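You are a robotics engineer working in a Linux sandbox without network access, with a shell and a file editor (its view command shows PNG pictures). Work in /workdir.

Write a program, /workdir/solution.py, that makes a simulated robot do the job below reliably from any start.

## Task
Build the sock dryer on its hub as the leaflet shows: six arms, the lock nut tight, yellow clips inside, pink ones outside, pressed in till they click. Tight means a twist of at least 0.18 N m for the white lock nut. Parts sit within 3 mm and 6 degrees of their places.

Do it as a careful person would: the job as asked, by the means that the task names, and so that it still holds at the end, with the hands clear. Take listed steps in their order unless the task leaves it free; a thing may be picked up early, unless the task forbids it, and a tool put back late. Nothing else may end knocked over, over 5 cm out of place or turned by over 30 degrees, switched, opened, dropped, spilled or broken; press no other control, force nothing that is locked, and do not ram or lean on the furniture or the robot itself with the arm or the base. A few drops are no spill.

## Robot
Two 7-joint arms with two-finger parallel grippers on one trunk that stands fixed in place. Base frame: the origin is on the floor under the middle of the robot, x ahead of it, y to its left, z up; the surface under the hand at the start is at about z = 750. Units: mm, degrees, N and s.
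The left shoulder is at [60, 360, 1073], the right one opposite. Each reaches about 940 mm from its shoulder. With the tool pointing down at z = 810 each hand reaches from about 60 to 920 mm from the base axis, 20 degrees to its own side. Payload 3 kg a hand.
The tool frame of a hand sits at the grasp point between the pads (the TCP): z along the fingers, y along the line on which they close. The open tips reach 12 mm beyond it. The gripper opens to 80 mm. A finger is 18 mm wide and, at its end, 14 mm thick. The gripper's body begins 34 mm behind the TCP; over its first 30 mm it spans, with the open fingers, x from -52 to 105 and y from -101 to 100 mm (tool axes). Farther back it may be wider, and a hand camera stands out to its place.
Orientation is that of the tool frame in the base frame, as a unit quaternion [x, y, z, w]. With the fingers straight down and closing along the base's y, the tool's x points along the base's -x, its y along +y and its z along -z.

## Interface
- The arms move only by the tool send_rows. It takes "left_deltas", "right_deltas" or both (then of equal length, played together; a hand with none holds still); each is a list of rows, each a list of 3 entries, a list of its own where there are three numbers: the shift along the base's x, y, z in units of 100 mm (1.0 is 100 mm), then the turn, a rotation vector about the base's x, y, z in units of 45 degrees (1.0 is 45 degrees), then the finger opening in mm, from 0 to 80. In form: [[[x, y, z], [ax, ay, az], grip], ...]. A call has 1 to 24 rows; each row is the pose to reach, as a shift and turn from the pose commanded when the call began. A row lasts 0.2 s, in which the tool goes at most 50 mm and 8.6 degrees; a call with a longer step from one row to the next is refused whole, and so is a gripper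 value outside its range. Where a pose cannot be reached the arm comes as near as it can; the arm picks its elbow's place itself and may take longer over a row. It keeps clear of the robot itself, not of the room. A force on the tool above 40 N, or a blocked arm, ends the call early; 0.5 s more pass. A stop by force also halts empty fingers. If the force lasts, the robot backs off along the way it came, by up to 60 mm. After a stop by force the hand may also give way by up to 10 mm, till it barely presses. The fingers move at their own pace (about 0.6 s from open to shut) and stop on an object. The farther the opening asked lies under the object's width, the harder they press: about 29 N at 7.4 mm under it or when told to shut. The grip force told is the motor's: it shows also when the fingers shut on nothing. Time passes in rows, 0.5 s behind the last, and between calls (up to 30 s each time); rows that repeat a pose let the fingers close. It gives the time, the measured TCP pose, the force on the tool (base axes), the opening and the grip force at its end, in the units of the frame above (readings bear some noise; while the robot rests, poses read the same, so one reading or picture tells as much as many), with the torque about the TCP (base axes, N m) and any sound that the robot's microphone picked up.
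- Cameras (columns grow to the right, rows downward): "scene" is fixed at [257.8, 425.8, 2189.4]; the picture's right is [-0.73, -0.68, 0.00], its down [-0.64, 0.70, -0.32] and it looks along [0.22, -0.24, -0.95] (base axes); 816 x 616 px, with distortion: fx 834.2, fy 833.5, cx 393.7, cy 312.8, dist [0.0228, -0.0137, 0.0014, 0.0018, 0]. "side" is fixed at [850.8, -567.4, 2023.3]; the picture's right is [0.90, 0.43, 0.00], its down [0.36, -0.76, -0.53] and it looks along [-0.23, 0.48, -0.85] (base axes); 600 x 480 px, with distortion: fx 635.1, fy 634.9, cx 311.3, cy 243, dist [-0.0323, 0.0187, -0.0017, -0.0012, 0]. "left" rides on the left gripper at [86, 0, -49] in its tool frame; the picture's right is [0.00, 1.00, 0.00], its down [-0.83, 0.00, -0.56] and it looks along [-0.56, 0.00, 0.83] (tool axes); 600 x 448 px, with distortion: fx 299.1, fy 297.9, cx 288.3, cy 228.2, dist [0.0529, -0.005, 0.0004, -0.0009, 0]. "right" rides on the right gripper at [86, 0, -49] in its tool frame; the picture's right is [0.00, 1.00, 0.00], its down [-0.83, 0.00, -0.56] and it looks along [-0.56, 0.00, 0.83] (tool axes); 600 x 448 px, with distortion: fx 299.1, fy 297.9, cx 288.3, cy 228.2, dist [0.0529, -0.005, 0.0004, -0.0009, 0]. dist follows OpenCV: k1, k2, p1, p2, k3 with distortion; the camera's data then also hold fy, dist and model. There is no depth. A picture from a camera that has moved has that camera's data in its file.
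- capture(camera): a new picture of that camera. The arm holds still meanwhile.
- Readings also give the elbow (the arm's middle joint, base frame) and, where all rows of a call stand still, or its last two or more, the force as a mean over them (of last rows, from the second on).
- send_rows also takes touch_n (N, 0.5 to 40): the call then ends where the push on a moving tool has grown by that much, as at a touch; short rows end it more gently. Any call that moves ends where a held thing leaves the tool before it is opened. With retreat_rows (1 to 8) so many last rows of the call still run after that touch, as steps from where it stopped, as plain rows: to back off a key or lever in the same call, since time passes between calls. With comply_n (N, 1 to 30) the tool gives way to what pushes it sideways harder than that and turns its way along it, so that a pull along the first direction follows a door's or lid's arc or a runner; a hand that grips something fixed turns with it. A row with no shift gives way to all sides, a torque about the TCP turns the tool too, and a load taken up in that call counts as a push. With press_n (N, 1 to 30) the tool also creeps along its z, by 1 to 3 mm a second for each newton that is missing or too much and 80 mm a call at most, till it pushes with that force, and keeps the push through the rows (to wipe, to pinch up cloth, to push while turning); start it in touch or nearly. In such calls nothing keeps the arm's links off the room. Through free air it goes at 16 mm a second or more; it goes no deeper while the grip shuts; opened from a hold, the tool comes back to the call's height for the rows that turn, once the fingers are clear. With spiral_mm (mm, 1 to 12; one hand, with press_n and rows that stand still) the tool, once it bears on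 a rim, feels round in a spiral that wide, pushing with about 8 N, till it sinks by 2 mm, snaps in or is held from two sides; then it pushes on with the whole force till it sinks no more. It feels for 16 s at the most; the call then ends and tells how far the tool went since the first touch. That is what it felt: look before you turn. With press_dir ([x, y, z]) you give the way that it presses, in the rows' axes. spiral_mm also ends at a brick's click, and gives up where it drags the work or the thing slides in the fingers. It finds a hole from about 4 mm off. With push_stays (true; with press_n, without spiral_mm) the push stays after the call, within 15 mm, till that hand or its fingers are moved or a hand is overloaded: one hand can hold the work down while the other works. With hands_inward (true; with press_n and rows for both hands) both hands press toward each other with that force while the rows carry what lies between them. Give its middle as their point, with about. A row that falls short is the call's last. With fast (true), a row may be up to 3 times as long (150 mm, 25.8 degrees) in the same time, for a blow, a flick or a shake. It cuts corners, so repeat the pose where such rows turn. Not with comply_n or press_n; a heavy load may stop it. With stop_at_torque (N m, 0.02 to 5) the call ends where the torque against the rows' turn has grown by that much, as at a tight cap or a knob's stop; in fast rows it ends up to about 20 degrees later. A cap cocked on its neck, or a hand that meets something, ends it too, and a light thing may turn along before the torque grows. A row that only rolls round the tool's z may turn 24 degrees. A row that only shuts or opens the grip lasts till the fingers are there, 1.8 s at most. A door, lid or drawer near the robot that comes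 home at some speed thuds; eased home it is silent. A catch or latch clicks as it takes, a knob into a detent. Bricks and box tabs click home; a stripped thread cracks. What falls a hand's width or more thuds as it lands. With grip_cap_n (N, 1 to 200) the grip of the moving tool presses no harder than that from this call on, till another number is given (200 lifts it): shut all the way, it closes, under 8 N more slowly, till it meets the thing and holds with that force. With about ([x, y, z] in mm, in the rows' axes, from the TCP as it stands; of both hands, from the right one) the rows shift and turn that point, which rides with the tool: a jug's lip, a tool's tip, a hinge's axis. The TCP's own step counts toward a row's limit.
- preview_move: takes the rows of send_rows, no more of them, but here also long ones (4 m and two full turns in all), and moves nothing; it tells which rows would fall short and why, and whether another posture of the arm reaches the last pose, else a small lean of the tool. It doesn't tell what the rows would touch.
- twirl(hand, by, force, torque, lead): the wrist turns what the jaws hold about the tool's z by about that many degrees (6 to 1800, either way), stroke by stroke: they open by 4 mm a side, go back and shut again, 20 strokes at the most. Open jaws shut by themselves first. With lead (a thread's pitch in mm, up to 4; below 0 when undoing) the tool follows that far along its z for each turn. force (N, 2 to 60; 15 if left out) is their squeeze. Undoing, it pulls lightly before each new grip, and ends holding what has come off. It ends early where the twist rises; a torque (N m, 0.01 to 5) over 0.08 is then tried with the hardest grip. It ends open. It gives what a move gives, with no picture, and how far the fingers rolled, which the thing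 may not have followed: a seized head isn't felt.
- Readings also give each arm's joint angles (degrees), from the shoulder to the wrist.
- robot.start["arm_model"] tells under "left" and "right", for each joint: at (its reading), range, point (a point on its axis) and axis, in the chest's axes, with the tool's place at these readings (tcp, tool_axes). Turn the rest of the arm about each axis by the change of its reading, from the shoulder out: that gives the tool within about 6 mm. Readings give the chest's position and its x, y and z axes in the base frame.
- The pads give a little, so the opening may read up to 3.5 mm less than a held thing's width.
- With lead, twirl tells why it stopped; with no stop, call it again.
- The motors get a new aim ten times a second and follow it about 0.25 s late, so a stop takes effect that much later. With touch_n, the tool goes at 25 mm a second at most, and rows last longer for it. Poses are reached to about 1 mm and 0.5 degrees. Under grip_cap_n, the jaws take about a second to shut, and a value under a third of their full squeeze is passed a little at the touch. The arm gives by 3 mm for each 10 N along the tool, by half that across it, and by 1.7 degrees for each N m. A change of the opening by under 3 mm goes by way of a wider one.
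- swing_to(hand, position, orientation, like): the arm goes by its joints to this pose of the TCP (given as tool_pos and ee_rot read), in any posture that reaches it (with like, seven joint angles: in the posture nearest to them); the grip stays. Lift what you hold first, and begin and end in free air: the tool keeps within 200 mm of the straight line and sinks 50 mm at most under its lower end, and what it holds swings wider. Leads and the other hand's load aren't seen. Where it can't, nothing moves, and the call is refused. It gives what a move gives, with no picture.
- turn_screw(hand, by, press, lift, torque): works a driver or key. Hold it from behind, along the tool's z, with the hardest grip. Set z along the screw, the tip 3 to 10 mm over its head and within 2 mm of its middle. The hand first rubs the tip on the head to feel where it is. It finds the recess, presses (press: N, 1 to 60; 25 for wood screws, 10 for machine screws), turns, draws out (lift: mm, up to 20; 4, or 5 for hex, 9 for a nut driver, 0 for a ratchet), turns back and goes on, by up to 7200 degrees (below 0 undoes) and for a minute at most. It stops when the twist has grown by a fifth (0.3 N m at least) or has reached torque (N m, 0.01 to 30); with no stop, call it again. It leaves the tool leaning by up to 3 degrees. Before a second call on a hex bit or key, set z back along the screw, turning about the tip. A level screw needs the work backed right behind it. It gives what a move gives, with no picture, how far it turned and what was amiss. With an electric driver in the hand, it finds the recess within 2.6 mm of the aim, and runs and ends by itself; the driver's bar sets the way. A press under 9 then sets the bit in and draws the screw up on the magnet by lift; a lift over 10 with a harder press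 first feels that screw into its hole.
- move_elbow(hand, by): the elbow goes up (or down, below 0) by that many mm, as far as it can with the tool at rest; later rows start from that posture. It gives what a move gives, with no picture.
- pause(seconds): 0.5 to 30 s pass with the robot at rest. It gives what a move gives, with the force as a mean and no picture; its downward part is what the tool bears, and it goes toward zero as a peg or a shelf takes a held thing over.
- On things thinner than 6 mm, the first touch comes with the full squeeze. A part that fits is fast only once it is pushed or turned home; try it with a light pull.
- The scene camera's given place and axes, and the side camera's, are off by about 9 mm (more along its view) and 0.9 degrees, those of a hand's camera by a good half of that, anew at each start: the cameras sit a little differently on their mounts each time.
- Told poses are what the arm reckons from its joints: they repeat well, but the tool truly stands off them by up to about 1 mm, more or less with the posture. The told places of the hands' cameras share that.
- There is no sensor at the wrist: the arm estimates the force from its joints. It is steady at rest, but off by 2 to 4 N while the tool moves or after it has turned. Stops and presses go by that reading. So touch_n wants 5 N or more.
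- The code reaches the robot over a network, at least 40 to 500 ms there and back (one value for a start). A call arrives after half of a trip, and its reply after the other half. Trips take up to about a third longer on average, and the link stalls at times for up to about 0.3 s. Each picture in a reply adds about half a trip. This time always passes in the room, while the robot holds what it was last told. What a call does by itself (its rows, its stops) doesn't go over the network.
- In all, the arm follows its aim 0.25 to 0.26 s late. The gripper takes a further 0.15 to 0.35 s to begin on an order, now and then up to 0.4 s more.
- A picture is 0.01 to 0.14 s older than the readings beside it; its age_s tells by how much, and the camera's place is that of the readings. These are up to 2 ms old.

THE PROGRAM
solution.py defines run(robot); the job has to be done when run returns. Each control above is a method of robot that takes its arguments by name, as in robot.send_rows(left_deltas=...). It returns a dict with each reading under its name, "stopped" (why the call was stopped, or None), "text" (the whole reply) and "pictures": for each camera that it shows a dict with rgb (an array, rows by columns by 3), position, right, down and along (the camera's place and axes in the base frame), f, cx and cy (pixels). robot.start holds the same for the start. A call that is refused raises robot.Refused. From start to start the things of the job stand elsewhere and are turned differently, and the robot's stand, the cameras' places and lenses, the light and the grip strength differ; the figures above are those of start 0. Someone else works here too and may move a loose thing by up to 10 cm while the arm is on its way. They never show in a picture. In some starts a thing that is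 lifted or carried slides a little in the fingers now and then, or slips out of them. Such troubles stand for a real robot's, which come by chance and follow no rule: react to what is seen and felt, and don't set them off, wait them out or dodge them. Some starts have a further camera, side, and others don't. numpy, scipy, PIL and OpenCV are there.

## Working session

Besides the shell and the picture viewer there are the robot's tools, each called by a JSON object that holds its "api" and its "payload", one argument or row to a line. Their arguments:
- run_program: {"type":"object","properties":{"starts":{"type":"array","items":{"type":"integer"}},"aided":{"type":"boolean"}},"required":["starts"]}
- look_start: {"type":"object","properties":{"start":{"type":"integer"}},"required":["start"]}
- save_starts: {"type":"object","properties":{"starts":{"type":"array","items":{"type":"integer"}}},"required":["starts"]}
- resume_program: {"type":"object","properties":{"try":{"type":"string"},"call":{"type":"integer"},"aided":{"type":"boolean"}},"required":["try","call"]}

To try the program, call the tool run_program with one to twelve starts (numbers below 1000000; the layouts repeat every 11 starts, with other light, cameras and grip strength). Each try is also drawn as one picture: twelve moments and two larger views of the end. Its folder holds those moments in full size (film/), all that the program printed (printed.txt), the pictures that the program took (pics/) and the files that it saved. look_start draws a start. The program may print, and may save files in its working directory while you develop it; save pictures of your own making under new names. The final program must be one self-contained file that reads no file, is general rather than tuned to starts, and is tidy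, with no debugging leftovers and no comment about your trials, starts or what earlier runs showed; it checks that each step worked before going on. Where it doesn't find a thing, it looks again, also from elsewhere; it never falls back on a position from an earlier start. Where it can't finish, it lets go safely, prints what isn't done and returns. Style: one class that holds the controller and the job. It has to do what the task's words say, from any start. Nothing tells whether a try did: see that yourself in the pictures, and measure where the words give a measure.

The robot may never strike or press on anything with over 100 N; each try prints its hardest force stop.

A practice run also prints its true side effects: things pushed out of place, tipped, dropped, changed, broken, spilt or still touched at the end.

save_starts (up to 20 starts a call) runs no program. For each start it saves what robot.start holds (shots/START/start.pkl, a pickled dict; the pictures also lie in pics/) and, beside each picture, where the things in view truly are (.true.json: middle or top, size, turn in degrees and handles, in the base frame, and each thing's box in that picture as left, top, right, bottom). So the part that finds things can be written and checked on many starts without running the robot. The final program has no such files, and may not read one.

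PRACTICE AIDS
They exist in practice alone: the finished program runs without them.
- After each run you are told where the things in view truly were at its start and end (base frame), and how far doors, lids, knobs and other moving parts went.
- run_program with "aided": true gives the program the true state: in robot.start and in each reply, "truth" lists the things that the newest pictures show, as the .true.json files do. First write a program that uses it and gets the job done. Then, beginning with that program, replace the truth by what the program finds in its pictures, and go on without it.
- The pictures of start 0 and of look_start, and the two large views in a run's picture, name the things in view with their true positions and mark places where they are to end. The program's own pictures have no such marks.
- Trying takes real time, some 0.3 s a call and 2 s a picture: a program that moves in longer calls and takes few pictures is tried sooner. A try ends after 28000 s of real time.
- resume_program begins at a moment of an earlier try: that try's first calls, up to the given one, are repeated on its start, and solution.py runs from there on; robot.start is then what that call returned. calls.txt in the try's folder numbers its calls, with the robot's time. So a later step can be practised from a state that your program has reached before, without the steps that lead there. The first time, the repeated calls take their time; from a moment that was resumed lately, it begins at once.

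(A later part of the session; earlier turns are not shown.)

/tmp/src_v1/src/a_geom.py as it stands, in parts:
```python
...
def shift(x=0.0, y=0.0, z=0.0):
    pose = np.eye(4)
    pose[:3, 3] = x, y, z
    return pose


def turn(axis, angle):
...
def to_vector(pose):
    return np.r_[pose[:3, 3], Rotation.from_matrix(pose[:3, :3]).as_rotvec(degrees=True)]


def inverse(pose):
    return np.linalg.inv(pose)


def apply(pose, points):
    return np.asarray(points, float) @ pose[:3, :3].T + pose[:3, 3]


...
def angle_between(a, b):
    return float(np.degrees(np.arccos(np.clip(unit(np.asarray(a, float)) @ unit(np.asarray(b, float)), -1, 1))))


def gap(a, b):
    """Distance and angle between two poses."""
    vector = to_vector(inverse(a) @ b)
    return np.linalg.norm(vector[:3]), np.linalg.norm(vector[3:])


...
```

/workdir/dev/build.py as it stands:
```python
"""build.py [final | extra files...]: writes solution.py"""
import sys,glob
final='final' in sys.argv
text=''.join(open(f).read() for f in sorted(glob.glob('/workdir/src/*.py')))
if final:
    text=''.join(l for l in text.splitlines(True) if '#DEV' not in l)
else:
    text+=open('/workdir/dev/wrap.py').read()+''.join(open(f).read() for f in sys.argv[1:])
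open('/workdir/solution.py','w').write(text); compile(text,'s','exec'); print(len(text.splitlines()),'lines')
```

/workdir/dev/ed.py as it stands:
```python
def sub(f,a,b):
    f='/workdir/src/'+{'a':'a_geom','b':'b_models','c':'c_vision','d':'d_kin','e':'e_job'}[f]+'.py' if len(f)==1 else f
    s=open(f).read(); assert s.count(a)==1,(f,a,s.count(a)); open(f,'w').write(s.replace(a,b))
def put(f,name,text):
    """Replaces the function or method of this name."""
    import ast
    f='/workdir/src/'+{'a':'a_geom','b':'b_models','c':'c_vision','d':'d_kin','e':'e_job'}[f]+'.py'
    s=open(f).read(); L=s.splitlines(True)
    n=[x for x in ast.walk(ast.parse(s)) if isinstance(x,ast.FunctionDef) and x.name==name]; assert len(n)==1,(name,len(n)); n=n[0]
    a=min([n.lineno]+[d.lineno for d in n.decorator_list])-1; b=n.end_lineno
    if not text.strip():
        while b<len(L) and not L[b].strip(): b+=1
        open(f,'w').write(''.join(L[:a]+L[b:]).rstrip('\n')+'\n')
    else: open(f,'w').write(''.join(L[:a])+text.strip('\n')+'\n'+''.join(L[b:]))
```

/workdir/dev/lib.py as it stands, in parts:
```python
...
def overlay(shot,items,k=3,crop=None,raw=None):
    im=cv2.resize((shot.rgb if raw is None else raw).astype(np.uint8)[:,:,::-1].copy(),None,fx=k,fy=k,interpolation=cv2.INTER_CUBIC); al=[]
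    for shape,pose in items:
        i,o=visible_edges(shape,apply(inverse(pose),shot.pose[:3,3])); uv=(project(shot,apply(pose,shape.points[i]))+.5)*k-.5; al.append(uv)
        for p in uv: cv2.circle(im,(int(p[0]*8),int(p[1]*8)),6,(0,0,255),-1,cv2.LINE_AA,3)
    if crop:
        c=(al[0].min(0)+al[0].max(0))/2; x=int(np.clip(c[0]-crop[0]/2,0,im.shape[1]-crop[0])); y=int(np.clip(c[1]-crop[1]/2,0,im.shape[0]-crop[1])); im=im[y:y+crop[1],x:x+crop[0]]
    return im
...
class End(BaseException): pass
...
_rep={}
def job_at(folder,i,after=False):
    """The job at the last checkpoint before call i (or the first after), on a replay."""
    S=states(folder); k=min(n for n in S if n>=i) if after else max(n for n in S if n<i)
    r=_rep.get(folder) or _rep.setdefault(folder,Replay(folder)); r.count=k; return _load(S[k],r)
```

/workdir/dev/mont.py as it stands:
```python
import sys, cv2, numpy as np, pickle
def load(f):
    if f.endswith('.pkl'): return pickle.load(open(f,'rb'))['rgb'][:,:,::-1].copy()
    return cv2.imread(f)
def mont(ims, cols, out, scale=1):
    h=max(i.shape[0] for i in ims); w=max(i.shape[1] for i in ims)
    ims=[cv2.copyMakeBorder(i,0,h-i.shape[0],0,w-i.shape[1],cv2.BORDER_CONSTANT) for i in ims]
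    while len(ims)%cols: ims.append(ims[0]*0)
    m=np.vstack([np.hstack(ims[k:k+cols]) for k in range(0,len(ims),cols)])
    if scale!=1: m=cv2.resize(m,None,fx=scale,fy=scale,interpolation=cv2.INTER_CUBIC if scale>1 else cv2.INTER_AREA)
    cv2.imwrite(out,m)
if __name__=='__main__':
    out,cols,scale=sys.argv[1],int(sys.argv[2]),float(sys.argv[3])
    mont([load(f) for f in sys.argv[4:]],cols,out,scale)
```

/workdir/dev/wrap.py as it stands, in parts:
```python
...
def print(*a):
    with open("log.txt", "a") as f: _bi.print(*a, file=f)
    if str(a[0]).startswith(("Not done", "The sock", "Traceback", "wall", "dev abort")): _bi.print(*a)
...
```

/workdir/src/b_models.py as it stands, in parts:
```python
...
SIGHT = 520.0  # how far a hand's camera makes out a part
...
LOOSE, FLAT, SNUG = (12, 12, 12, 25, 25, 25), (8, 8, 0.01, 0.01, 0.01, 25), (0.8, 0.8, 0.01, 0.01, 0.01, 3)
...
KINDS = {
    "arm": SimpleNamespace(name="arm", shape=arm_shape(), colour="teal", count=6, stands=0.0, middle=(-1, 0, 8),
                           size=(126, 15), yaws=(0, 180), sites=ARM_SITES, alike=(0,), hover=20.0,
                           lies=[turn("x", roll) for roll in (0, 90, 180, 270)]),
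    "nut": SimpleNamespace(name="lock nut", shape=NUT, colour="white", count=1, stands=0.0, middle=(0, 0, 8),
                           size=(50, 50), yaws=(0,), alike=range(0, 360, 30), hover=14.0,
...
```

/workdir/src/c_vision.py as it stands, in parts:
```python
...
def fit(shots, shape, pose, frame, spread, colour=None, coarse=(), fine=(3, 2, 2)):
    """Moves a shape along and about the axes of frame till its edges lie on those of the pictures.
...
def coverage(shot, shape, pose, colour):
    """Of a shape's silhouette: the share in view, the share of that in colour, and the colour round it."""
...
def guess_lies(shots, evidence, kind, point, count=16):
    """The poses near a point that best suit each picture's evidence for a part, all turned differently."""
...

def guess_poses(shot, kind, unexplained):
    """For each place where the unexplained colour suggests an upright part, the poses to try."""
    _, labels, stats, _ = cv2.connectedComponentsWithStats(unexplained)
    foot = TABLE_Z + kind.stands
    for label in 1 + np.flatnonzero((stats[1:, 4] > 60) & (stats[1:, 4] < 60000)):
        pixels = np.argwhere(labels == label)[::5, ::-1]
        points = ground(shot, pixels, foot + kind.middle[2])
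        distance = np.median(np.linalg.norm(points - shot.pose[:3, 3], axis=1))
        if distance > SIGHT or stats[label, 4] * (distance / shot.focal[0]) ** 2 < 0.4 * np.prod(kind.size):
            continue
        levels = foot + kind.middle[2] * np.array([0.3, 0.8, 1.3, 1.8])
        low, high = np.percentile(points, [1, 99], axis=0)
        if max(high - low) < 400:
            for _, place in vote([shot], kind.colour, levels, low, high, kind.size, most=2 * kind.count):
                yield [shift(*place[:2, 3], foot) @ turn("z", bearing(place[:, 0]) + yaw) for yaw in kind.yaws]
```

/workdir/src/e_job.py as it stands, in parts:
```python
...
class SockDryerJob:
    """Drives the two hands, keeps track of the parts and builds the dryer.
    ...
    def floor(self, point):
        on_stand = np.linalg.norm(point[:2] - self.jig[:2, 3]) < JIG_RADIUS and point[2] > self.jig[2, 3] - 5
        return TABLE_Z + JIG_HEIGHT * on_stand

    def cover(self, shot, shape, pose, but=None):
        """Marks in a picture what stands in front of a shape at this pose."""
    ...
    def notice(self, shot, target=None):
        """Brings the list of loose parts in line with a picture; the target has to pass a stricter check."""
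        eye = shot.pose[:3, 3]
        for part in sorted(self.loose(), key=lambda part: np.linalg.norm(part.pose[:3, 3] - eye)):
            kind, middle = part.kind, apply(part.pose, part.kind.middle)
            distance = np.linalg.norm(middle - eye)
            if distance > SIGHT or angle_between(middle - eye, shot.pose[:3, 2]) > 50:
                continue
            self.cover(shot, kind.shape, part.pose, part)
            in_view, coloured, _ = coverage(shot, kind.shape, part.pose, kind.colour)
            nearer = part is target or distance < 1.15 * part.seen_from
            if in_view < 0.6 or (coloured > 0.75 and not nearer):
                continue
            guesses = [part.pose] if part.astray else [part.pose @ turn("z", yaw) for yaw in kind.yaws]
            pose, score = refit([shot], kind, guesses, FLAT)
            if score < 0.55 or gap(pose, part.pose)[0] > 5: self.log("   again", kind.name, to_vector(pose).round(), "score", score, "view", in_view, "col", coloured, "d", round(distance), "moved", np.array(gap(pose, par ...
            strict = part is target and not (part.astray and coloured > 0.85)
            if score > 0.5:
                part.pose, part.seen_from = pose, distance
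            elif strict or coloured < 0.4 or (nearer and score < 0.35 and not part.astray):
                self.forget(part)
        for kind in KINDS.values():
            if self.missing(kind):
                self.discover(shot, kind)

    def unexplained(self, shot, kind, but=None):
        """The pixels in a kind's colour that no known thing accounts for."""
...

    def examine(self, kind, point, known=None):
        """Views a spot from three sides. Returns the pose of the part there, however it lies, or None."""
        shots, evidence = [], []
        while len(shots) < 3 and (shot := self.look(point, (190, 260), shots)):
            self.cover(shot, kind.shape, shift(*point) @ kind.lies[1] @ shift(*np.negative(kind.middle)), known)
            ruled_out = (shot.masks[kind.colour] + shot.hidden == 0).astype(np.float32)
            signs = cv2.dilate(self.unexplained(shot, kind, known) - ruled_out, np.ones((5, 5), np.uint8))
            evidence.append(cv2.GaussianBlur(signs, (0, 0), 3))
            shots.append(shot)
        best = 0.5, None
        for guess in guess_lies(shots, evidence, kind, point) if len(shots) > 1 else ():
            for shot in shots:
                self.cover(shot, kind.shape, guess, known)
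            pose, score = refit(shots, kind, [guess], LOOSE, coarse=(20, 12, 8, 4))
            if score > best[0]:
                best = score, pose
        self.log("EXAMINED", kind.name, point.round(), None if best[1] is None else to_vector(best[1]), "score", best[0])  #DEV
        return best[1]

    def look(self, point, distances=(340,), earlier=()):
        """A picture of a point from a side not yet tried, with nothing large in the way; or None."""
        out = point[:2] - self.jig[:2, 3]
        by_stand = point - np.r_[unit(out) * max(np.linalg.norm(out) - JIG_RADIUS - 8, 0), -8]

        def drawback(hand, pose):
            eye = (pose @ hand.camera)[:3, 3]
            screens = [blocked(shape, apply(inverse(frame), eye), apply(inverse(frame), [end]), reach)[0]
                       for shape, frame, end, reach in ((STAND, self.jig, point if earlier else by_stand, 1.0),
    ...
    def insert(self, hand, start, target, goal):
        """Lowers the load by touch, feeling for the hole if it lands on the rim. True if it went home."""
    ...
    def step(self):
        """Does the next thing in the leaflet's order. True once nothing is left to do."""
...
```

```bash
cd /workdir && cat dev/pics.py dev/lib.py; python3 dev/pics.py runs/015_start35 93 124 3 0.7
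```

```text
exec(open('/workdir/dev/lib.py').read())
R=records(sys.argv[1]); a,b=int(sys.argv[2]),int(sys.argv[3]); cols=int(sys.argv[4]); sc=float(sys.argv[5])
ims=[label(cv2.resize(p['rgb'][:,:,::-1],(600,448)),f'{i} {c}') for i,(n,k,r) in enumerate(R) if a<=i<=b and n=='capture' for c,p in decode(r)['pictures'].items()]
mont(ims,cols,'v/a.png',sc)
import os; os.environ['OPENBLAS_NUM_THREADS']='1'
import pickle,sys,glob,json,time; sys.path.insert(0,'/workdir/dev')
for f in sorted(glob.glob('/workdir/src/*.py')): exec(compile(open(f).read(),f,'exec'))
from mont import mont
np.set_printoptions(suppress=True,linewidth=200,precision=2)
def overlay(shot,items,k=3,crop=None,raw=None):
    im=cv2.resize((shot.rgb if raw is None else raw).astype(np.uint8)[:,:,::-1].copy(),None,fx=k,fy=k,interpolation=cv2.INTER_CUBIC); al=[]
    for shape,pose in items:
        i,o=visible_edges(shape,apply(inverse(pose),shot.pose[:3,3])); uv=(project(shot,apply(pose,shape.points[i]))+.5)*k-.5; al.append(uv)
        for p in uv: cv2.circle(im,(int(p[0]*8),int(p[1]*8)),6,(0,0,255),-1,cv2.LINE_AA,3)
    if crop:
        c=(al[0].min(0)+al[0].max(0))/2; x=int(np.clip(c[0]-crop[0]/2,0,im.shape[1]-crop[0])); y=int(np.clip(c[1]-crop[1]/2,0,im.shape[0]-crop[1])); im=im[y:y+crop[1],x:x+crop[0]]
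    return im
def truth(i):
    seen={}
    for f in glob.glob(f'/workdir/shots/{i}/pics/*.true.json'):
        for t in json.load(open(f))['things']: seen[(t['name'],tuple(t['centre']))]=t
    return list(seen.values())
def records(folder):
    out=[]
    with open(folder+'/record.pk','rb') as f:
        while True:
            try: out.append(pickle.load(f))
            except Exception: return out
def decode(r):
    return {**r,'pictures':{c:{**p,'rgb':cv2.imdecode(p['rgb'],1)} for c,p in r['pictures'].items()}}
class End(BaseException): pass
class Replay:
    class Refused(Exception): pass
    def __init__(self,folder,stop=10**9):
        self.rec=records(folder); self.start=decode(self.rec[0][2]); self.count=0; self.stop=stop
    def __getattr__(self,name):
        def call(**kw):
            self.count+=1
            if self.count>=min(len(self.rec),self.stop+1): raise End('end of record')
            n,k,r=self.rec[self.count]
            if n!=name: raise End(f'diverged at {self.count}: {name} vs {n}')
            if 'refused' in r: raise self.Refused(r['refused'])
            return decode(r)
        return call
def _log(self,*a): print("[%d]"%getattr(self.robot,'count',0),*[round(float(x),2) if isinstance(x,(float,np.floating)) else x for x in a])
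SockDryerJob.log=_log
def label(im,t):
    im=im.copy(); cv2.putText(im,str(t),(5,22),0,.7,(0,0,0),4); cv2.putText(im,str(t),(5,22),0,.7,(0,255,255),1); return im
def calib(folder):
    """The job after prepare(), cached."""
    f=folder+'/calib.pk'
    if not os.path.exists(f):
        job=SockDryerJob(Replay(folder)); job.log=lambda *a:None; job.prepare()
        pickle.dump(dict(jig=job.jig,leaflet=job.leaflet,hands=[{k:getattr(h,k) for k in ('casts','offset','bias','mount','camera','calibrated')} for h in job.hands]),open(f,'wb'))
    c=pickle.load(open(f,'rb')); job=SockDryerJob(Replay(folder)); job.jig,job.leaflet=c['jig'],c['leaflet']
    for h,d in zip(job.hands,c['hands']): vars(h).update(d)
    return job
def shot_at(job,i):
    R=job.robot.rec; assert R[i][0]=='capture',R[i][0]
    j=i
    while R[j][0]=='capture' or 'refused' in R[j][2] or 'time_s' not in R[j][2]: j-=1
    job.reading=R[j][2]; job.robot.count=i-1
    return job.snap(job.hands[R[i][1]['camera']=='right'])
_w=open('/workdir/dev/wrap.py').read(); exec("import pickle as _pickle, io as _io, base64 as _b64, zlib as _zlib\n"+_w[_w.index('def _shared'):_w.index('_seen =')])
def states(folder): return {int(l.split()[0]):l.split()[1] for l in open(folder+'/states.txt')}
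_rep={}
def job_at(folder,i,after=False):
    """The job at the last checkpoint before call i (or the first after), on a replay."""
    S=states(folder); k=min(n for n in S if n>=i) if after else max(n for n in S if n<i)
    r=_rep.get(folder) or _rep.setdefault(folder,Replay(folder)); r.count=k; return _load(S[k],r)
```

View /workdir/v/a.png

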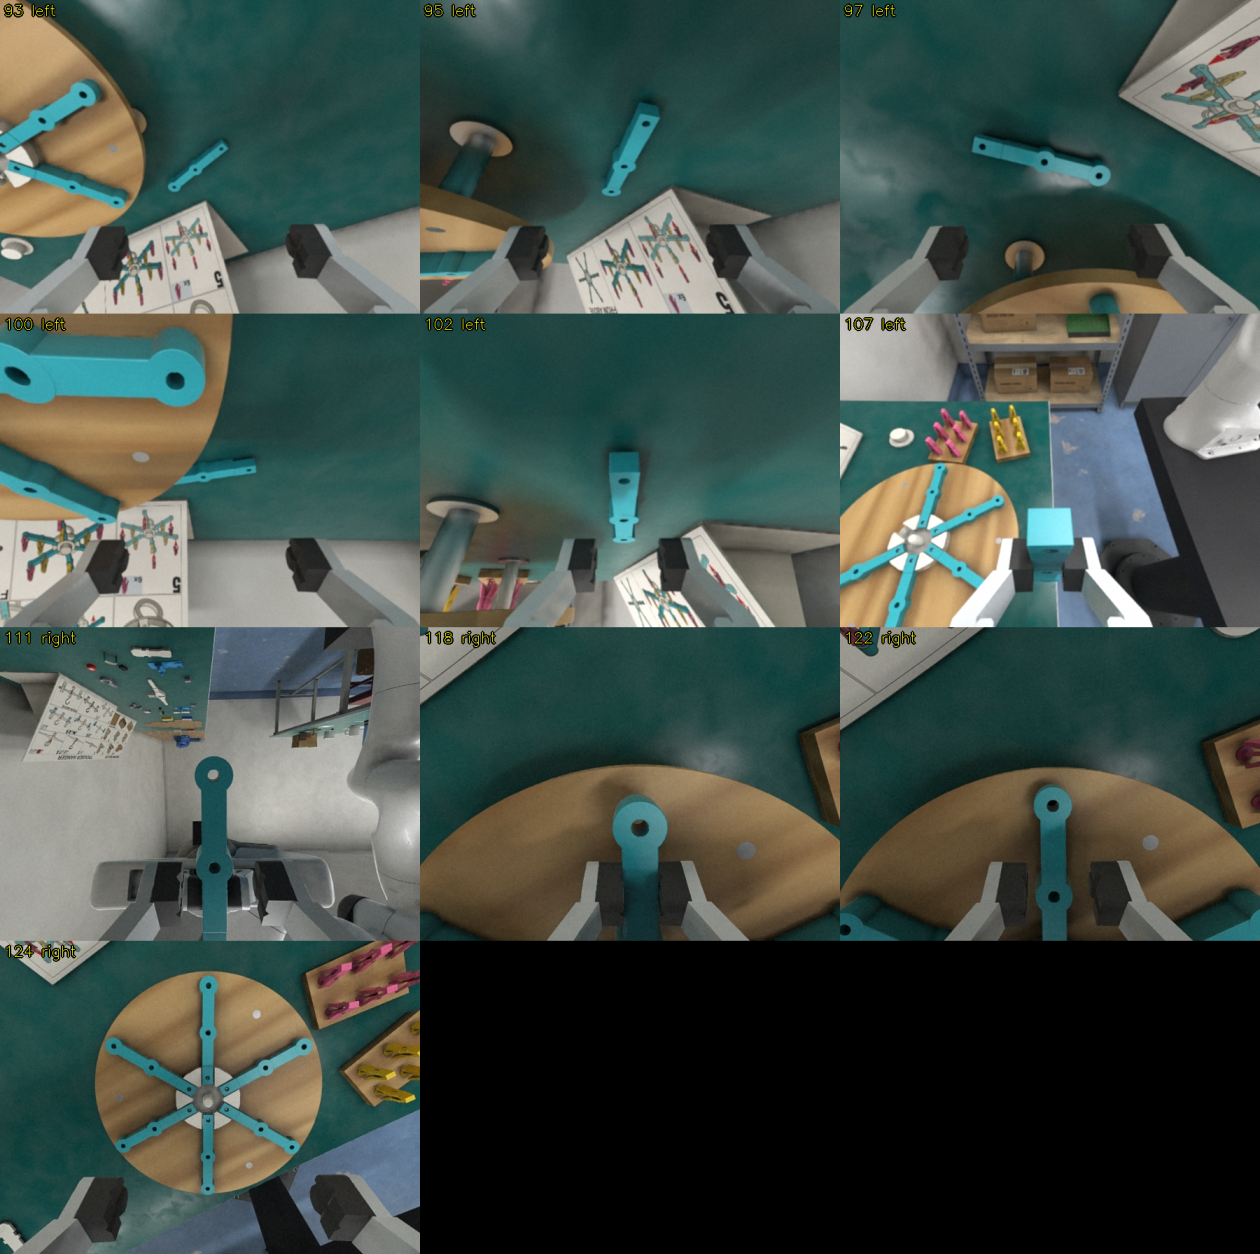

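```bash
cd /workdir && sed -n '/^\[93 /,/^\[103 /p' runs/015_start35/log.txt | cut -c1-170; cat > dev/t21.py <<'EOF'
exec(open('/workdir/dev/lib.py').read())
job=job_at('runs/015_start35',93)
_refit=refit; seen=[]
def refit(shots,kind,guesses,spread,frame=None,coarse=(8,5,3)):
    p,s=_refit(shots,kind,guesses,spread,frame,coarse)
    if len(shots)>1:
        g=guesses[0]; print('guess',apply(g,kind.middle).round(),g[:3,0].round(1),g[:3,2].round(1),'->',apply(p,kind.middle).round(1),p[:3,0].round(2),p[:3,2].round(2),round(s,2)); seen.append((shots,p,s))
    return p,s
job.bring=lambda *a:True
job.step()
shots,p,s=max(seen,key=lambda x:x[2]); A=KINDS['arm']
up=p@shift(z=15.5)@turn('x',180)
q,s=_refit(shots,A,[up],LOOSE,coarse=(4,)); print('upright',to_vector(q),s)
for P in (p,q):
    for sh in shots: print(fit([sh],A.shape,P,P,[1e-3]*6,fine=(2,))[1],coverage(sh,A.shape,P,'teal'))
ims=[overlay(sh,[(A.shape,q)],2,(420,330)) for sh in shots]+[overlay(sh,[(A.shape,q)],2,(420,330),raw=np.dstack([sh.hidden*120,sh.masks['teal']*255,sh.masks['teal']*255])) for sh in shots]
mont(ims,3,'v/a.png',1)
EOF
python3 dev/t21.py
```

```text
[93 220s] look [844. 112. 750.] [1, 0, 0, 0]
[93 220s]    found arm [848.  97. 750.   0.  -0. -75.] d 352
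[100 234s] EXAMINED arm [848.  98. 758.] [ 847.47   96.91  766.21 -140.71  108.97    3.43] score 0.58
[100 234s] PICK arm left [ 847.   97.  766. -141.  109.    3.] site (-24, 0, 11.7) [0. 1. 0.] lean 24 twist 0 cost 34
[102 243s]   hover [-0.11 -0.4   0.05 -0.06  0.   -0.14] d 154.55 known True
[103 247s]   grip 13.5 24.7 [-2.7  0.5  0.8] [ 0.1  -0.02 -0.38 -0.13  0.08  0.16]
[93] look [844. 112. 750.] [1, 0, 0, 0]
[93]    found arm [848.  97. 750.   0.  -0. -75.] d 352
guess [848.  98. 759.] [-0.3  1.   0. ] [-1.  -0.3 -0. ] -> [847.1  97.8 758.1] [-0.26  0.97  0.  ] [-0.97 -0.26  0.05] 0.38
guess [848.  98. 759.] [ 0.3 -1.   0. ] [ 1.   0.3 -0. ] -> [847.1  98.  758.5] [ 0.27 -0.96 -0.01] [ 0.96  0.27 -0.03] 0.44
guess [848.  98. 759.] [-0.3  1.   0. ] [ 0.  0. -1.] -> [847.5  97.3 757.5] [-0.25  0.97 -0.  ] [ 0.01 -0.   -1.  ] 0.54
guess [848.  98. 759.] [ 0.3 -1.   0. ] [0.4 0.1 0.9] -> [845.8  98.4 760.1] [ 0.26 -0.97  0.  ] [0.34 0.09 0.94] 0.4
guess [848.  98. 759.] [-0.3  1.   0. ] [0. 0. 1.] -> [847.3  97.9 757.8] [-0.25  0.97  0.01] [-0.01 -0.01  1.  ] 0.54
guess [848.  98. 759.] [-0.3  1.   0. ] [1.  0.3 0. ] -> [847.4  97.9 758.4] [-0.25  0.97 -0.01] [ 0.97  0.25 -0.02] 0.4
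guess [848.  98. 759.] [ 0.3 -1.   0. ] [-0.4 -0.1  0.9] -> [847.6  98.4 759.3] [ 0.24 -0.97  0.01] [-0.63 -0.15  0.76] 0.32
guess [848.  98. 759.] [ 0.3 -1.   0. ] [-1.  -0.3  0. ] -> [847.1  97.9 758.2] [ 0.24 -0.97  0.  ] [-0.97 -0.24  0.02] 0.43
guess [848.  98. 759.] [ 0.3 -1.   0. ] [-0. -0. -1.] -> [847.1  98.3 758.3] [ 0.25 -0.97 -0.05] [-0.01  0.05 -1.  ] 0.58
guess [843. 103. 759.] [ 0.7 -0.5 -0.4] [-0.6 -0.8  0. ] -> [845.6 101.2 758.9] [ 0.55 -0.79 -0.28] [-0.83 -0.54 -0.13] 0.11
guess [843. 103. 759.] [ 0.7 -0.5 -0.4] [ 0.6  0.8 -0. ] -> [845.6 101.1 758.7] [ 0.6  -0.76 -0.27] [0.8  0.52 0.31] 0.1
guess [843. 108. 759.] [ 0.7 -0.5 -0.4] [-0.3  0.2 -0.9] -> [845.4 103.5 758.6] [ 0.64 -0.68 -0.35] [-0.01  0.45 -0.89] 0.1
guess [848. 103. 759.] [ 0.7 -0.5 -0.4] [ 0.3 -0.2  0.9] -> [844.4 103.7 759. ] [ 0.64 -0.7  -0.32] [ 0.13 -0.31  0.94] 0.11
guess [848.  98. 759.] [-0.7  0.5  0.4] [0.6 0.8 0. ] -> [850.3  94.  756.8] [-0.62  0.73  0.29] [0.78 0.6  0.17] 0.09
guess [858. 103. 749.] [-0.7  0.5  0.4] [-0.3  0.2 -0.9] -> [850.3 100.  755.5] [-0.52  0.83  0.21] [-0.02  0.23 -0.97] 0.15
guess [848.  93. 759.] [ 0.3  0.9 -0.4] [ 1.  -0.3  0. ] -> [847.3  97.8 758.4] [-0.25  0.97 -0.01] [ 0.97  0.25 -0.  ] 0.41
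[100] EXAMINED arm [848.  98. 758.] [ 847.47   96.91  766.21 -140.71  108.97    3.43] score 0.58
upright [847.6   97.3  749.95   0.5   -0.57 -75.39] 0.8219916393491137
0.5802056240550654 (1.0, 0.9752247314185486, 0.03728070175438596)
0.6762172697843517 (1.0, 0.9272453587556447, 0.013333333333333332)
0.5619670015575536 (0.5848434925864909, 0.9592502037489812, 0.04689480354879594)
0.8615164396788627 (1.0, 0.989128071319852, 0.002183406113537118)
0.8367195363285304 (1.0, 0.9219753086419754, 0.002302820955670697)
0.8708154282090437 (0.5848434925864909, 0.9806451612903225, 0.0036855036855036856)
```

View /workdir/v/a.png

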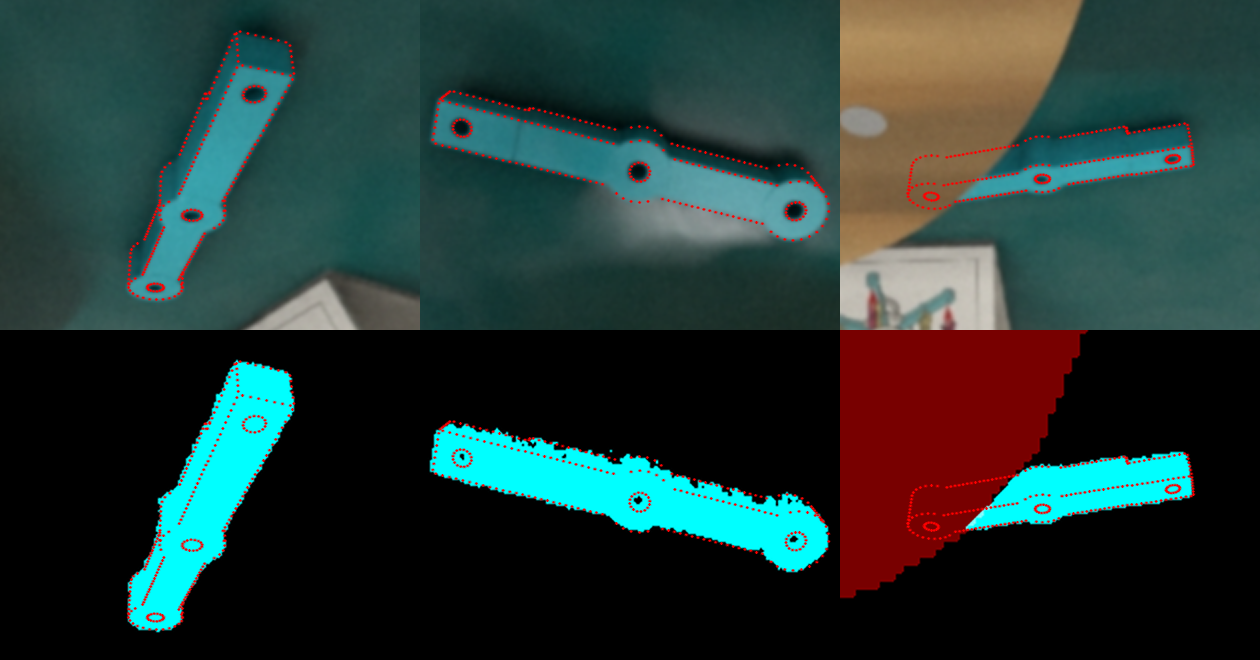

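```bash
cd /workdir && python3 - <<'EOF'
import sys; sys.path.insert(0,'dev')
from ed import sub,put
put('e','examine','''
    def examine(self, kind, point, known=None):
        """Views a spot from three sides. Returns the pose of the part there, however it lies, or None."""
        shots, evidence = [], []
        while len(shots) < 3 and (shot := self.look(point, (190, 260), shots)):
            self.cover(shot, kind.shape, shift(*point) @ kind.lies[1] @ shift(*np.negative(kind.middle)), known)
            ruled_out = (shot.masks[kind.colour] + shot.hidden == 0).astype(np.float32)
            signs = cv2.dilate(self.unexplained(shot, kind, known) - ruled_out, np.ones((5, 5), np.uint8))
            evidence.append(cv2.GaussianBlur(signs, (0, 0), 3))
            shots.append(shot)
        if len(shots) < 2:
            return None

        def best_of(guesses, fits=()):
            for guess in guesses:
                for each in shots:
                    self.cover(each, kind.shape, guess, known)
                fits = [*fits, refit(shots, kind, [guess], LOOSE, coarse=(20, 12, 8, 4))]
            return max(fits, key=lambda found: found[1])

        pose, score = best_of([*guess_lies(shots, evidence, kind, point)] + ([known.pose] if known else []))
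        first = score  #DEV
        for _ in range(2):
            pose, score = best_of(look_alikes(kind, pose), [(pose, score)])
        self.log("EXAMINED", kind.name, point.round(), to_vector(pose), "score", first, score)  #DEV
        return pose if score > 0.5 else None
''')
sub('c','''def guess_poses(''','''def look_alikes(kind, pose):
    """A pose and those that may be mistaken for it: the part turned over, or end for end, about its middle."""
    middle = shift(*kind.middle)
    turns = [np.eye(4)] + [turn(axis, angle) for axis, angle in product("xyz", (90, 180, 270))]
    return [pose @ middle @ each @ inverse(middle) for each in turns]


def guess_poses(''')
EOF
cat > dev/t22.py <<'EOF'
exec(open('/workdir/dev/lib.py').read())
import re
part=int(sys.argv[1])
for n,f in enumerate(sorted(glob.glob('runs/01[35]_*/log.txt'))):
    if n%2!=part: continue
    d=os.path.dirname(f)
    for l in open(f):
        if 'EXAMINED' not in l: continue
        i=int(l[1:].split()[0]); job=job_at(d,i); got=[]
        def log(*a):
            if a[0]=='EXAMINED' and job.robot.count>=i: got.append(a); raise End('done')
        job.log=log; t=time.process_time()
        try: job.step()
        except End as e: why=str(e)
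        print(d[5:],l.strip()[l.index('EXAM')+9:].split('[')[0],l.strip().split('] [')[-1],'=>',(got[0][3].round(1),round(got[0][5],2),round(got[0][6],2)) if got else why,round(time.process_time()-t),flush=True)
    _rep.clear()
EOF
(python3 dev/t22.py 0 > /tmp/a0 2>&1 & python3 dev/t22.py 1 > /tmp/a1 2>&1; wait); cat /tmp/a0 /tmp/a1 | sed 's/  */ /g; s/array//; s/np.float64//g' | cut -c1-170
```

```text
013_start11 arm 811.06 445.96 749.86 -0.28 -0.02 12.88] score 0.91 => (([811.1, 446. , 749.9, -0.3, -0. , 12.9]), (0.91), (0.91)) 7
013_start27 pink clip 624.8 -357.33 765.37 0.1 -0.52 -161.24] score 0.73 => (([ 624.8, -357.3, 765.4, 0.1, -0.5, -161.2]), (0.73), (0.73)) 7
013_start27 pink clip 650.3 -298.36 765.58 -0.22 -0.31 9.7 ] score 0.73 => (([ 650.3, -298.4, 765.6, -0.2, -0.3, 9.7]), (0.73), (0.73)) 13
013_start29 arm 284.21 280.15 749.95 0.33 0.92 174.84] score 0.8 => (([284.2, 280.2, 749.9, 0.3, 0.5, 174.9]), (0.8), (0.8)) 6
015_start36 arm 526.49 65.88 750.4 0.28 0.59 175.05] score 0.83 => (([526.5, 65.9, 750.4, 0.3, 0.6, 175. ]), (0.83), (0.83)) 6
015_start38 arm 732.38 96.57 749.85 0.31 0.06 177.35] score 0.84 => (([732.4, 96.6, 749.9, 0.3, 0.1, 177.4]), (0.84), (0.84)) 6
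015_start38 lock nut 783.23 15.08 749.72 -0.08 0.18 -80.49] score 0.75 => (([783.2, 15.1, 749.7, -0.1, 0.2, -80.5]), (0.75), (0.75)) 7
015_start38 pink clip 650.19 -297.31 765.7 -0.28 0.17 -169.41] score 0.7 => (([ 650.2, -297.3, 765.7, -0.3, 0.2, -169.4]), (0.7), (0.7)) 8
015_start42 pink clip 673.82 -300.32 765.73 0.07 0.01 4.31] score 0.73 => (([ 673.8, -300.3, 765.7, 0.1, 0. , 4.3]), (0.73), (0.73)) 7
013_start18 arm 384.25 395.9 749.98 -0.11 -0.19 28.15] score 0.83 => (([384.2, 395.9, 750. , -0.1, -0.2, 28.2]), (0.83), (0.83)) 7
013_start18 pink clip 474.3 -209.44 772.4 32.78 -108.94 -106.84] score 0.64 => (([ 474.3, -209.4, 772.4, 32.8, -108.9, -106.8]), (0.64), (0.64)) 8
013_start21 arm 678.46 -4.68 841.95 -21.11 4.74 39.48] score 0.88 => (([678.5, -4.7, 842. , -21.2, 4.8, 39.5]), (0.88), (0.88)) 7
013_start21 arm 695.29 215.94 750.28 -0.49 -0.01 -17.04] score 0.82 => (([695.3, 215.9, 750.3, -0.5, -0. , -17. ]), (0.82), (0.82)) 6
013_start21 pink clip 740.58 -180.53 834.57 12.61 -122.45 -121.21] score 0.74 => (([ 740.6, -180.5, 834.6, 12.6, -122.5, -121.2]), (0.74), (0.74)) 7
013_start24 arm 846.04 96.92 749.76 0.41 -0.44 -75.83] score 0.9 => (([846. , 96.9, 749.8, 0.4, -0.4, -75.8]), (0.9), (0.9)) 7
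013_start26 arm 462.6 127.3 749.99 -0.09 -0.35 80.9 ] score 0.79 => (([462.6, 127.3, 750. , -0.1, -0.3, 80.9]), (0.79), (0.79)) 7
013_start26 arm 540.73 326.98 750.07 0.32 -0.24 -42.21] score 0.79 => (([540.7, 327. , 750.1, 0.3, -0.2, -42.2]), (0.79), (0.79)) 7
013_start31 arm 551.18 127.7 750.22 0.65 -0.64 -106.29] score 0.86 => (([ 551.2, 127.7, 750.2, 0.7, -0.6, -106.3]), (0.86), (0.86)) 7
013_start31 arm 440.02 -106.17 750.39 0.61 -0.77 -106.34] score 0.78 => (([ 440. , -106.2, 750.4, 0.6, -0.8, -106.3]), (0.78), (0.78)) 8
015_start35 arm 847.47 96.91 766.21 -140.71 108.97 3.43] score 0.58 => (([847.6, 97.3, 750. , 0.5, -0.6, -75.4]), (0.82), (0.82)) 7
015_start37 arm 521.41 241.02 749.78 -0.19 -0.46 85.35] score 0.87 => (([521.4, 241. , 749.8, -0.2, -0.5, 85.4]), (0.87), (0.87)) 7
015_start41 arm 732.19 323.54 750.4 -0.18 -0.09 13.88] score 0.88 => (([732.2, 323.5, 750.4, -0.2, -0.1, 13.9]), (0.88), (0.88)) 6
015_start43 arm 886.82 213.06 750.28 0.57 -0.03 12.68] score 0.85 => (([886.8, 213.1, 750.3, 0.6, -0. , 12.7]), (0.85), (0.85)) 6
015_start43 arm 825.57 124.88 750.26 -0.13 -0.17 20.67] score 0.82 => (([825.6, 124.9, 750.3, -0.1, -0.2, 20.7]), (0.82), (0.82)) 6
```

```bash
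cd /workdir && python3 - <<'EOF'
s=open('dev/t22.py').read()
s=s.replace("part=int","""import inspect,textwrap
src=open('src/e_job.py').read(); a=src.index('    def examine'); b=src.index('    def look(')
t=textwrap.dedent(src[a:b]).replace('([known.pose] if known else [])','[]').replace('    self.log("EXAMINED"','''    alt=[best_of([g]) for g in look_alikes(kind,pose)[1:]]
    first=max([s for p,s in alt if min(gap(p@turn('z',y),pose)[1] for y in kind.alike)>40]+[0])
    self.log("EXAMINED"''')
exec(t); SockDryerJob.examine=examine
part=int""").replace("l.strip().split('] [')[-1],","").replace("got[0][3].round(1),","")
open('dev/t23.py','w').write(s)
EOF
(python3 dev/t23.py 0 > /tmp/a0 2>&1 & python3 dev/t23.py 1 > /tmp/a1 2>&1; wait); cat /tmp/a0 /tmp/a1 | sed 's/  */ /g; s/array//; s/np.float64//g' | cut -c1-170
```

```text
013_start11 arm => ((0.6), (0.91)) 7
013_start27 pink clip => ((0.32), (0.73)) 8
013_start27 pink clip => ((0.31), (0.73)) 16
013_start29 arm => ((0.56), (0.8)) 7
015_start36 arm => ((0.64), (0.83)) 8
015_start38 arm => ((0.62), (0.84)) 7
015_start38 lock nut => ((0.72), (0.75)) 8
015_start38 pink clip => ((0.32), (0.7)) 9
015_start42 pink clip => ((0.28), (0.73)) 8
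013_start18 arm => ((0.57), (0.83)) 7
013_start18 pink clip => ((0.42), (0.64)) 8
013_start21 arm => ((0.56), (0.88)) 7
013_start21 arm => ((0.58), (0.82)) 8
013_start21 pink clip => ((0.44), (0.74)) 7
013_start24 arm => ((0.65), (0.9)) 7
013_start26 arm => ((0.61), (0.79)) 7
013_start26 arm => ((0.57), (0.79)) 7
013_start31 arm => ((0.62), (0.86)) 7
013_start31 arm => ((0.59), (0.78)) 9
015_start35 arm => ((0.58), (0.82)) 7
015_start37 arm => ((0.63), (0.87)) 6
015_start41 arm => ((0.61), (0.88)) 7
015_start43 arm => ((0.64), (0.85)) 7
015_start43 arm => ((0.6), (0.82)) 7
```

```bash
cd /workdir && cat > dev/t21.py <<'EOF'
exec(open('/workdir/dev/lib.py').read())
job=job_at('runs/015_start38',129)
_refit=refit; seen=[]
def refit(shots,kind,guesses,spread,frame=None,coarse=(8,5,3)):
    p,s=_refit(shots,kind,guesses,spread,frame,coarse)
    if len(shots)>1:
        if s>0.35: print(apply(p,kind.middle).round(1),p[:3,2].round(2),round(s,2),[round(coverage(x,kind.shape,p,kind.colour)[0],2) for x in shots])
        seen.append((shots,p,s))
    return p,s
job.bring=lambda *a:True
job.step()
EOF
python3 dev/t21.py | uniq | cut -c1-150; grep -B8 -A3 "lock nut is not where" runs/015_start38/log.txt | cut -c1-170 | grep -v "seen arm"
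```

```text
[118] look [783.  16. 750.] [0, 1, 0, 1]
[118]    found lock nut [782.  15. 750.   0.  -0.  -9.] d 349
[121] look [ 650. -297.  750.] [0, 0, 0, 1]
[121]    found pink clip [ 650. -298.  766.   -0.   -0.    6.] d 319
[783.3  15.1 757.7] [ 0. -0.  1.] 0.75 [1.0, 0.52, 1.0]
[787.6   7.7 740.5] [ 0.5  -0.68 -0.53] 0.4 [1.0, 0.36, 1.0]
[783.4  15.1 745.7] [ 0.01 -0.01 -1.  ] 0.72 [1.0, 0.38, 1.0]
[783.3  15.1 757.7] [ 0. -0.  1.] 0.75 [1.0, 0.52, 1.0]
[783.3  15.1 745.6] [ 0.  0. -1.] 0.72 [1.0, 0.38, 1.0]
[783.3  15.1 757.7] [ 0. -0.  1.] 0.75 [1.0, 0.52, 1.0]
[783.4  15.1 745.8] [ 0.01 -0.01 -1.  ] 0.72 [1.0, 0.38, 1.0]
[783.3  15.1 757.7] [ 0. -0.  1.] 0.75 [1.0, 0.51, 1.0]
[783.3  15.1 757.7] [ 0. -0.  1.] 0.75 [1.0, 0.52, 1.0]
[783.3  15.1 757.7] [ 0. -0.  1.] 0.75 [1.0, 0.51, 1.0]
[783.4  15.1 745.8] [ 0.01 -0.02 -1.  ] 0.72 [1.0, 0.38, 1.0]
[783.4  15.  745.8] [ 0.01 -0.02 -1.  ] 0.72 [1.0, 0.38, 1.0]
[783.3  15.1 757.7] [ 0. -0.  1.] 0.75 [1.0, 0.52, 1.0]
[783.3  15.1 757.7] [ 0. -0.  1.] 0.75 [1.0, 0.51, 1.0]
[783.4  15.1 745.8] [ 0.01 -0.02 -1.  ] 0.72 [1.0, 0.38, 1.0]
[783.4  15.  745.8] [ 0.01 -0.02 -1.  ] 0.72 [1.0, 0.38, 1.0]
[783.3  15.1 757.7] [ 0. -0.  1.] 0.75 [1.0, 0.52, 1.0]
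[783.3  15.1 757.7] [ 0. -0.  1.] 0.75 [1.0, 0.51, 1.0]
[129] EXAMINED lock nut [782.  15. 758.] [783.23  15.08 749.72  -0.08   0.18 -80.49] score 0.75 0.75
[114 230s] PICK lock nut left [783.  16. 750.   0.   0.   4.] site (0, 0, 15) [-1.   0.3  0. ] lean 35 twist 7 cost 81
[116 238s]    again lock nut [784.  19. 750.   0.   0.  33.] score 0.28 view 1.0 col 0.92 d 137 moved [ 3.88 28.89]
[116 238s]    again pink clip [ 664. -311.  766.   -0.    0.  145.] score 0.32 view 0.95 col 0.01 d 469 moved [ 19.63 133.87]
[116 238s]   hover [ 0.  0.  0.  0. -0.  0.] d 153.7 known False
Planning anew: the lock nut is not where it was seen.
[118 241s] look [783.  16. 750.] [0, 1, 0, 1]
[118 241s]    found lock nut [782.  15. 750.   0.  -0.  -9.] d 349
[121 249s] look [ 650. -297.  750.] [0, 0, 0, 1]
```

```bash
cd /workdir && python3 - <<'EOF'
import sys; sys.path.insert(0,'dev')
from ed import sub,put
put('e','examine','''
    def examine(self, kind, point, known=None):
        """Views a spot from three sides. Returns the pose of the part there, however it lies, or None."""
        shots, evidence = [], []
        while len(shots) < 3 and (shot := self.look(point, (190, 260), shots)):
            self.cover(shot, kind.shape, shift(*point) @ kind.lies[1] @ shift(*np.negative(kind.middle)), known)
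            ruled_out = (shot.masks[kind.colour] + shot.hidden == 0).astype(np.float32)
            signs = cv2.dilate(self.unexplained(shot, kind, known) - ruled_out, np.ones((5, 5), np.uint8))
            evidence.append(cv2.GaussianBlur(signs, (0, 0), 3))
            shots.append(shot)
        if len(shots) < 2:
            return None

        def judge(guess):
            for each in shots:
                self.cover(each, kind.shape, guess, known)
            fitted, merit = refit(shots, kind, [guess], LOOSE, coarse=(20, 12, 8, 4))
            points = apply(fitted, kind.shape.cloud)
            sunk = points[:, 2].min() < self.floor(np.r_[points.mean(0)[:2], points[:, 2].max()]) - 4
            return fitted, 0.0 if sunk else merit

        guesses = [*guess_lies(shots, evidence, kind, point)] + ([known.pose] if known else [])
        fits = []
        for _ in range(3):
            fits += [judge(guess) for guess in guesses]
            pose, score = max(fits, key=lambda found: found[1])
            guesses = look_alikes(kind, pose)
        self.log("EXAMINED", kind.name, point.round(), to_vector(pose), "score", max(f[1] for f in fits[:16]), score)  #DEV
        return pose if score > 0.5 else None
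''')
sub('e','''            if distance > SIGHT or angle_between(middle - eye, shot.pose[:3, 2]) > 50:
                continue
''','''            grazing = angle_between(eye - middle, (0, 0, 1)) > 70 and part is not target
            if distance > SIGHT or grazing or angle_between(middle - eye, shot.pose[:3, 2]) > 50:
                continue
''')
sub('e','''            pose, score = refit([shot], kind, guesses, FLAT)
            if score < 0.55''','''            pose, score = max(refit([shot], kind, guesses, FLAT), refit([shot], kind, [part.pose], FLAT, coarse=()),
                              key=lambda found: found[1])
            if score < 0.55''')
EOF
sed -i 's/01\[35\]_\*/01[235]_*/' dev/t22.py
(python3 dev/t22.py 0 > /tmp/a0 2>&1 & python3 dev/t22.py 1 > /tmp/a1 2>&1; wait); cat /tmp/a0 /tmp/a1 | sed 's/  */ /g; s/array//; s/np.float64//g' | grep -v "^01[35]_start.. arm" | cut -c1-170
```

```text
012_start1 arm 601.47 146.12 828.07 -0.27 -0.08 32.42] score 0.83 => (([601.5, 146.1, 828.1, -0.3, -0.1, 32.4]), (0.83), (0.83)) 5
012_start1 yellow clip 503.88 -55.34 849.77 33.86 106.98 106.21] score 0.66 => (([503.9, -55.3, 849.8, 33.9, 107. , 106.2]), (0.66), (0.66)) 6
012_start1 pink clip 460.11 -50.77 840.41 134.53 4.87 -114.84] score 0.74 => (([ 460.1, -50.8, 840.4, 134.5, 4.9, -114.8]), (0.74), (0.74)) 6
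012_start6 arm 585.4 310.32 750.23 -0.64 -0.08 -18.06] score 0.78 => (([585.4, 310.3, 750.2, -0.6, -0.1, -18.1]), (0.78), (0.78)) 7
012_start6 yellow clip 447.31 -291.82 767.42 -55.34 93.83 41.93] score 0.75 => (([ 447.3, -291.8, 767.4, -55.3, 93.8, 41.9]), (0.75), (0.75)) 8
012_start6 pink clip 660.24 -351.93 772.33 12.28 -122.06 -120.57] score 0.73 => (([ 660.2, -351.9, 772.3, 12.3, -122.1, -120.6]), (0.73), (0.73)) 7
013_start27 pink clip 624.8 -357.33 765.37 0.1 -0.52 -161.24] score 0.73 => (([ 624.8, -357.3, 765.4, 0.1, -0.5, -161.2]), (0.73), (0.73)) 7
013_start27 pink clip 650.3 -298.36 765.58 -0.22 -0.31 9.7 ] score 0.73 => (([ 650.3, -298.4, 765.6, -0.2, -0.3, 9.7]), (0.73), (0.73)) 15
015_start38 lock nut 783.23 15.08 749.72 -0.08 0.18 -80.49] score 0.75 => (([783.2, 15.1, 749.7, -0.1, 0.2, -80.5]), (0.75), (0.75)) 7
015_start38 pink clip 650.19 -297.31 765.7 -0.28 0.17 -169.41] score 0.7 => (([ 650.2, -297.3, 765.7, -0.3, 0.2, -169.4]), (0.7), (0.7)) 8
015_start42 pink clip 673.82 -300.32 765.73 0.07 0.01 4.31] score 0.73 => (([ 673.8, -300.3, 765.7, 0.1, 0. , 4.3]), (0.73), (0.73)) 8
012_start4 arm 677.46 322.81 750.41 -0.16 -0.77 -174.89] score 0.89 => (([ 677.5, 322.8, 750.4, -0.2, -0.8, -174.9]), (0.89), (0.89)) 7
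012_start4 lock nut 652.54 84.39 843.76 0.57 0.42 -40.99] score 0.74 => (([652.5, 84.4, 843.8, 0.6, 0.4, -41. ]), (0.74), (0.74)) 6
012_start4 yellow clip 565.12 -220.96 772.59 16.83 118.93 117.2 ] score 0.73 => (([ 565.1, -221. , 772.6, 16.9, 118.9, 117.2]), (0.73), (0.73)) 7
012_start4 pink clip 670.35 -154.42 765.92 -0.67 0.41 168.38] score 0.75 => (([ 670.4, -154.4, 765.9, -0.3, -0.5, -11.6]), (0.75), (0.75)) 7
012_start4 pink clip 750.73 -206.11 762.6 31.74 95.45 -28.01] score 0.72 => (([ 750.7, -206.1, 762.6, 31.7, 95.5, -28. ]), (0.72), (0.72)) 8
012_start4 pink clip 905.1 -267.7 762.68 -114.96 38.54 97.59] score 0.77 => (([ 905.1, -267.7, 762.7, -115. , 38.5, 97.6]), (0.77), (0.77)) 7
012_start9 arm 813.09 214.04 750.12 0.34 -0.67 -96.86] score 0.82 => (([813.1, 214. , 750.1, 0.3, -0.7, -96.9]), (0.82), (0.82)) 7
012_start9 arm 588.85 192.02 766.7 -21.44 1.6 152.7 ] score 0.84 => (([588.9, 192. , 766.7, -21.4, 1.6, 152.7]), (0.84), (0.84)) 7
012_start9 lock nut 451.78 -373.99 770.37 105.81 145.43 -0.19] score 0.73 => (([ 451.8, -374. , 770.4, -28.1, 177.8, -0.3]), (0.73), (0.73)) 6
012_start9 yellow clip 481.36 -316.23 767.89 -2.94 -24.66 -165.51] score 0.71 => (([ 481.4, -316.2, 767.9, -2.9, -24.7, -165.5]), (0.71), (0.71)) 8
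012_start9 yellow clip 505.98 -232.31 772.37 85.52 -35.09 -33.19] score 0.69 => (([ 506. , -232.3, 772.4, 85.5, -35.1, -33.2]), (0.69), (0.69)) 8
012_start9 yellow clip 509.32 193.86 756.77 63.84 -79.02 -78.34] score 0.7 => (([509.3, 193.9, 756.8, -75.2, -60.8, 59.1]), (0.7), (0.7)) 7
012_start9 pink clip 673.29 -301.06 765.68 -0.37 -0.12 6.98] score 0.65 => (([ 673.3, -301. , 765.7, -0.4, -0.1, 7. ]), (0.65), (0.65)) 7
012_start9 pink clip 722.39 -182.72 756.95 14.09 122.24 119.44] score 0.66 => (([ 722.4, -182.7, 757. , 14.1, 122.2, 119.4]), (0.66), (0.66)) 7
013_start18 pink clip 474.3 -209.44 772.4 32.78 -108.94 -106.84] score 0.64 => (([ 474.3, -209.4, 772.4, 32.8, -108.9, -106.8]), (0.64), (0.64)) 7
013_start21 pink clip 740.58 -180.53 834.57 12.61 -122.45 -121.21] score 0.74 => (([ 740.6, -180.5, 834.6, 12.6, -122.5, -121.2]), (0.74), (0.74)) 5
```

```bash
cd /workdir && python3 dev/build.py final && awk 'length>120{print FILENAME": "FNR": "length}' solution.py; python3 dev/build.py && rm -rf dev/old/src_v3 && cp -r src dev/old/src_v3
```

```text
1954 lines
2046 lines
```

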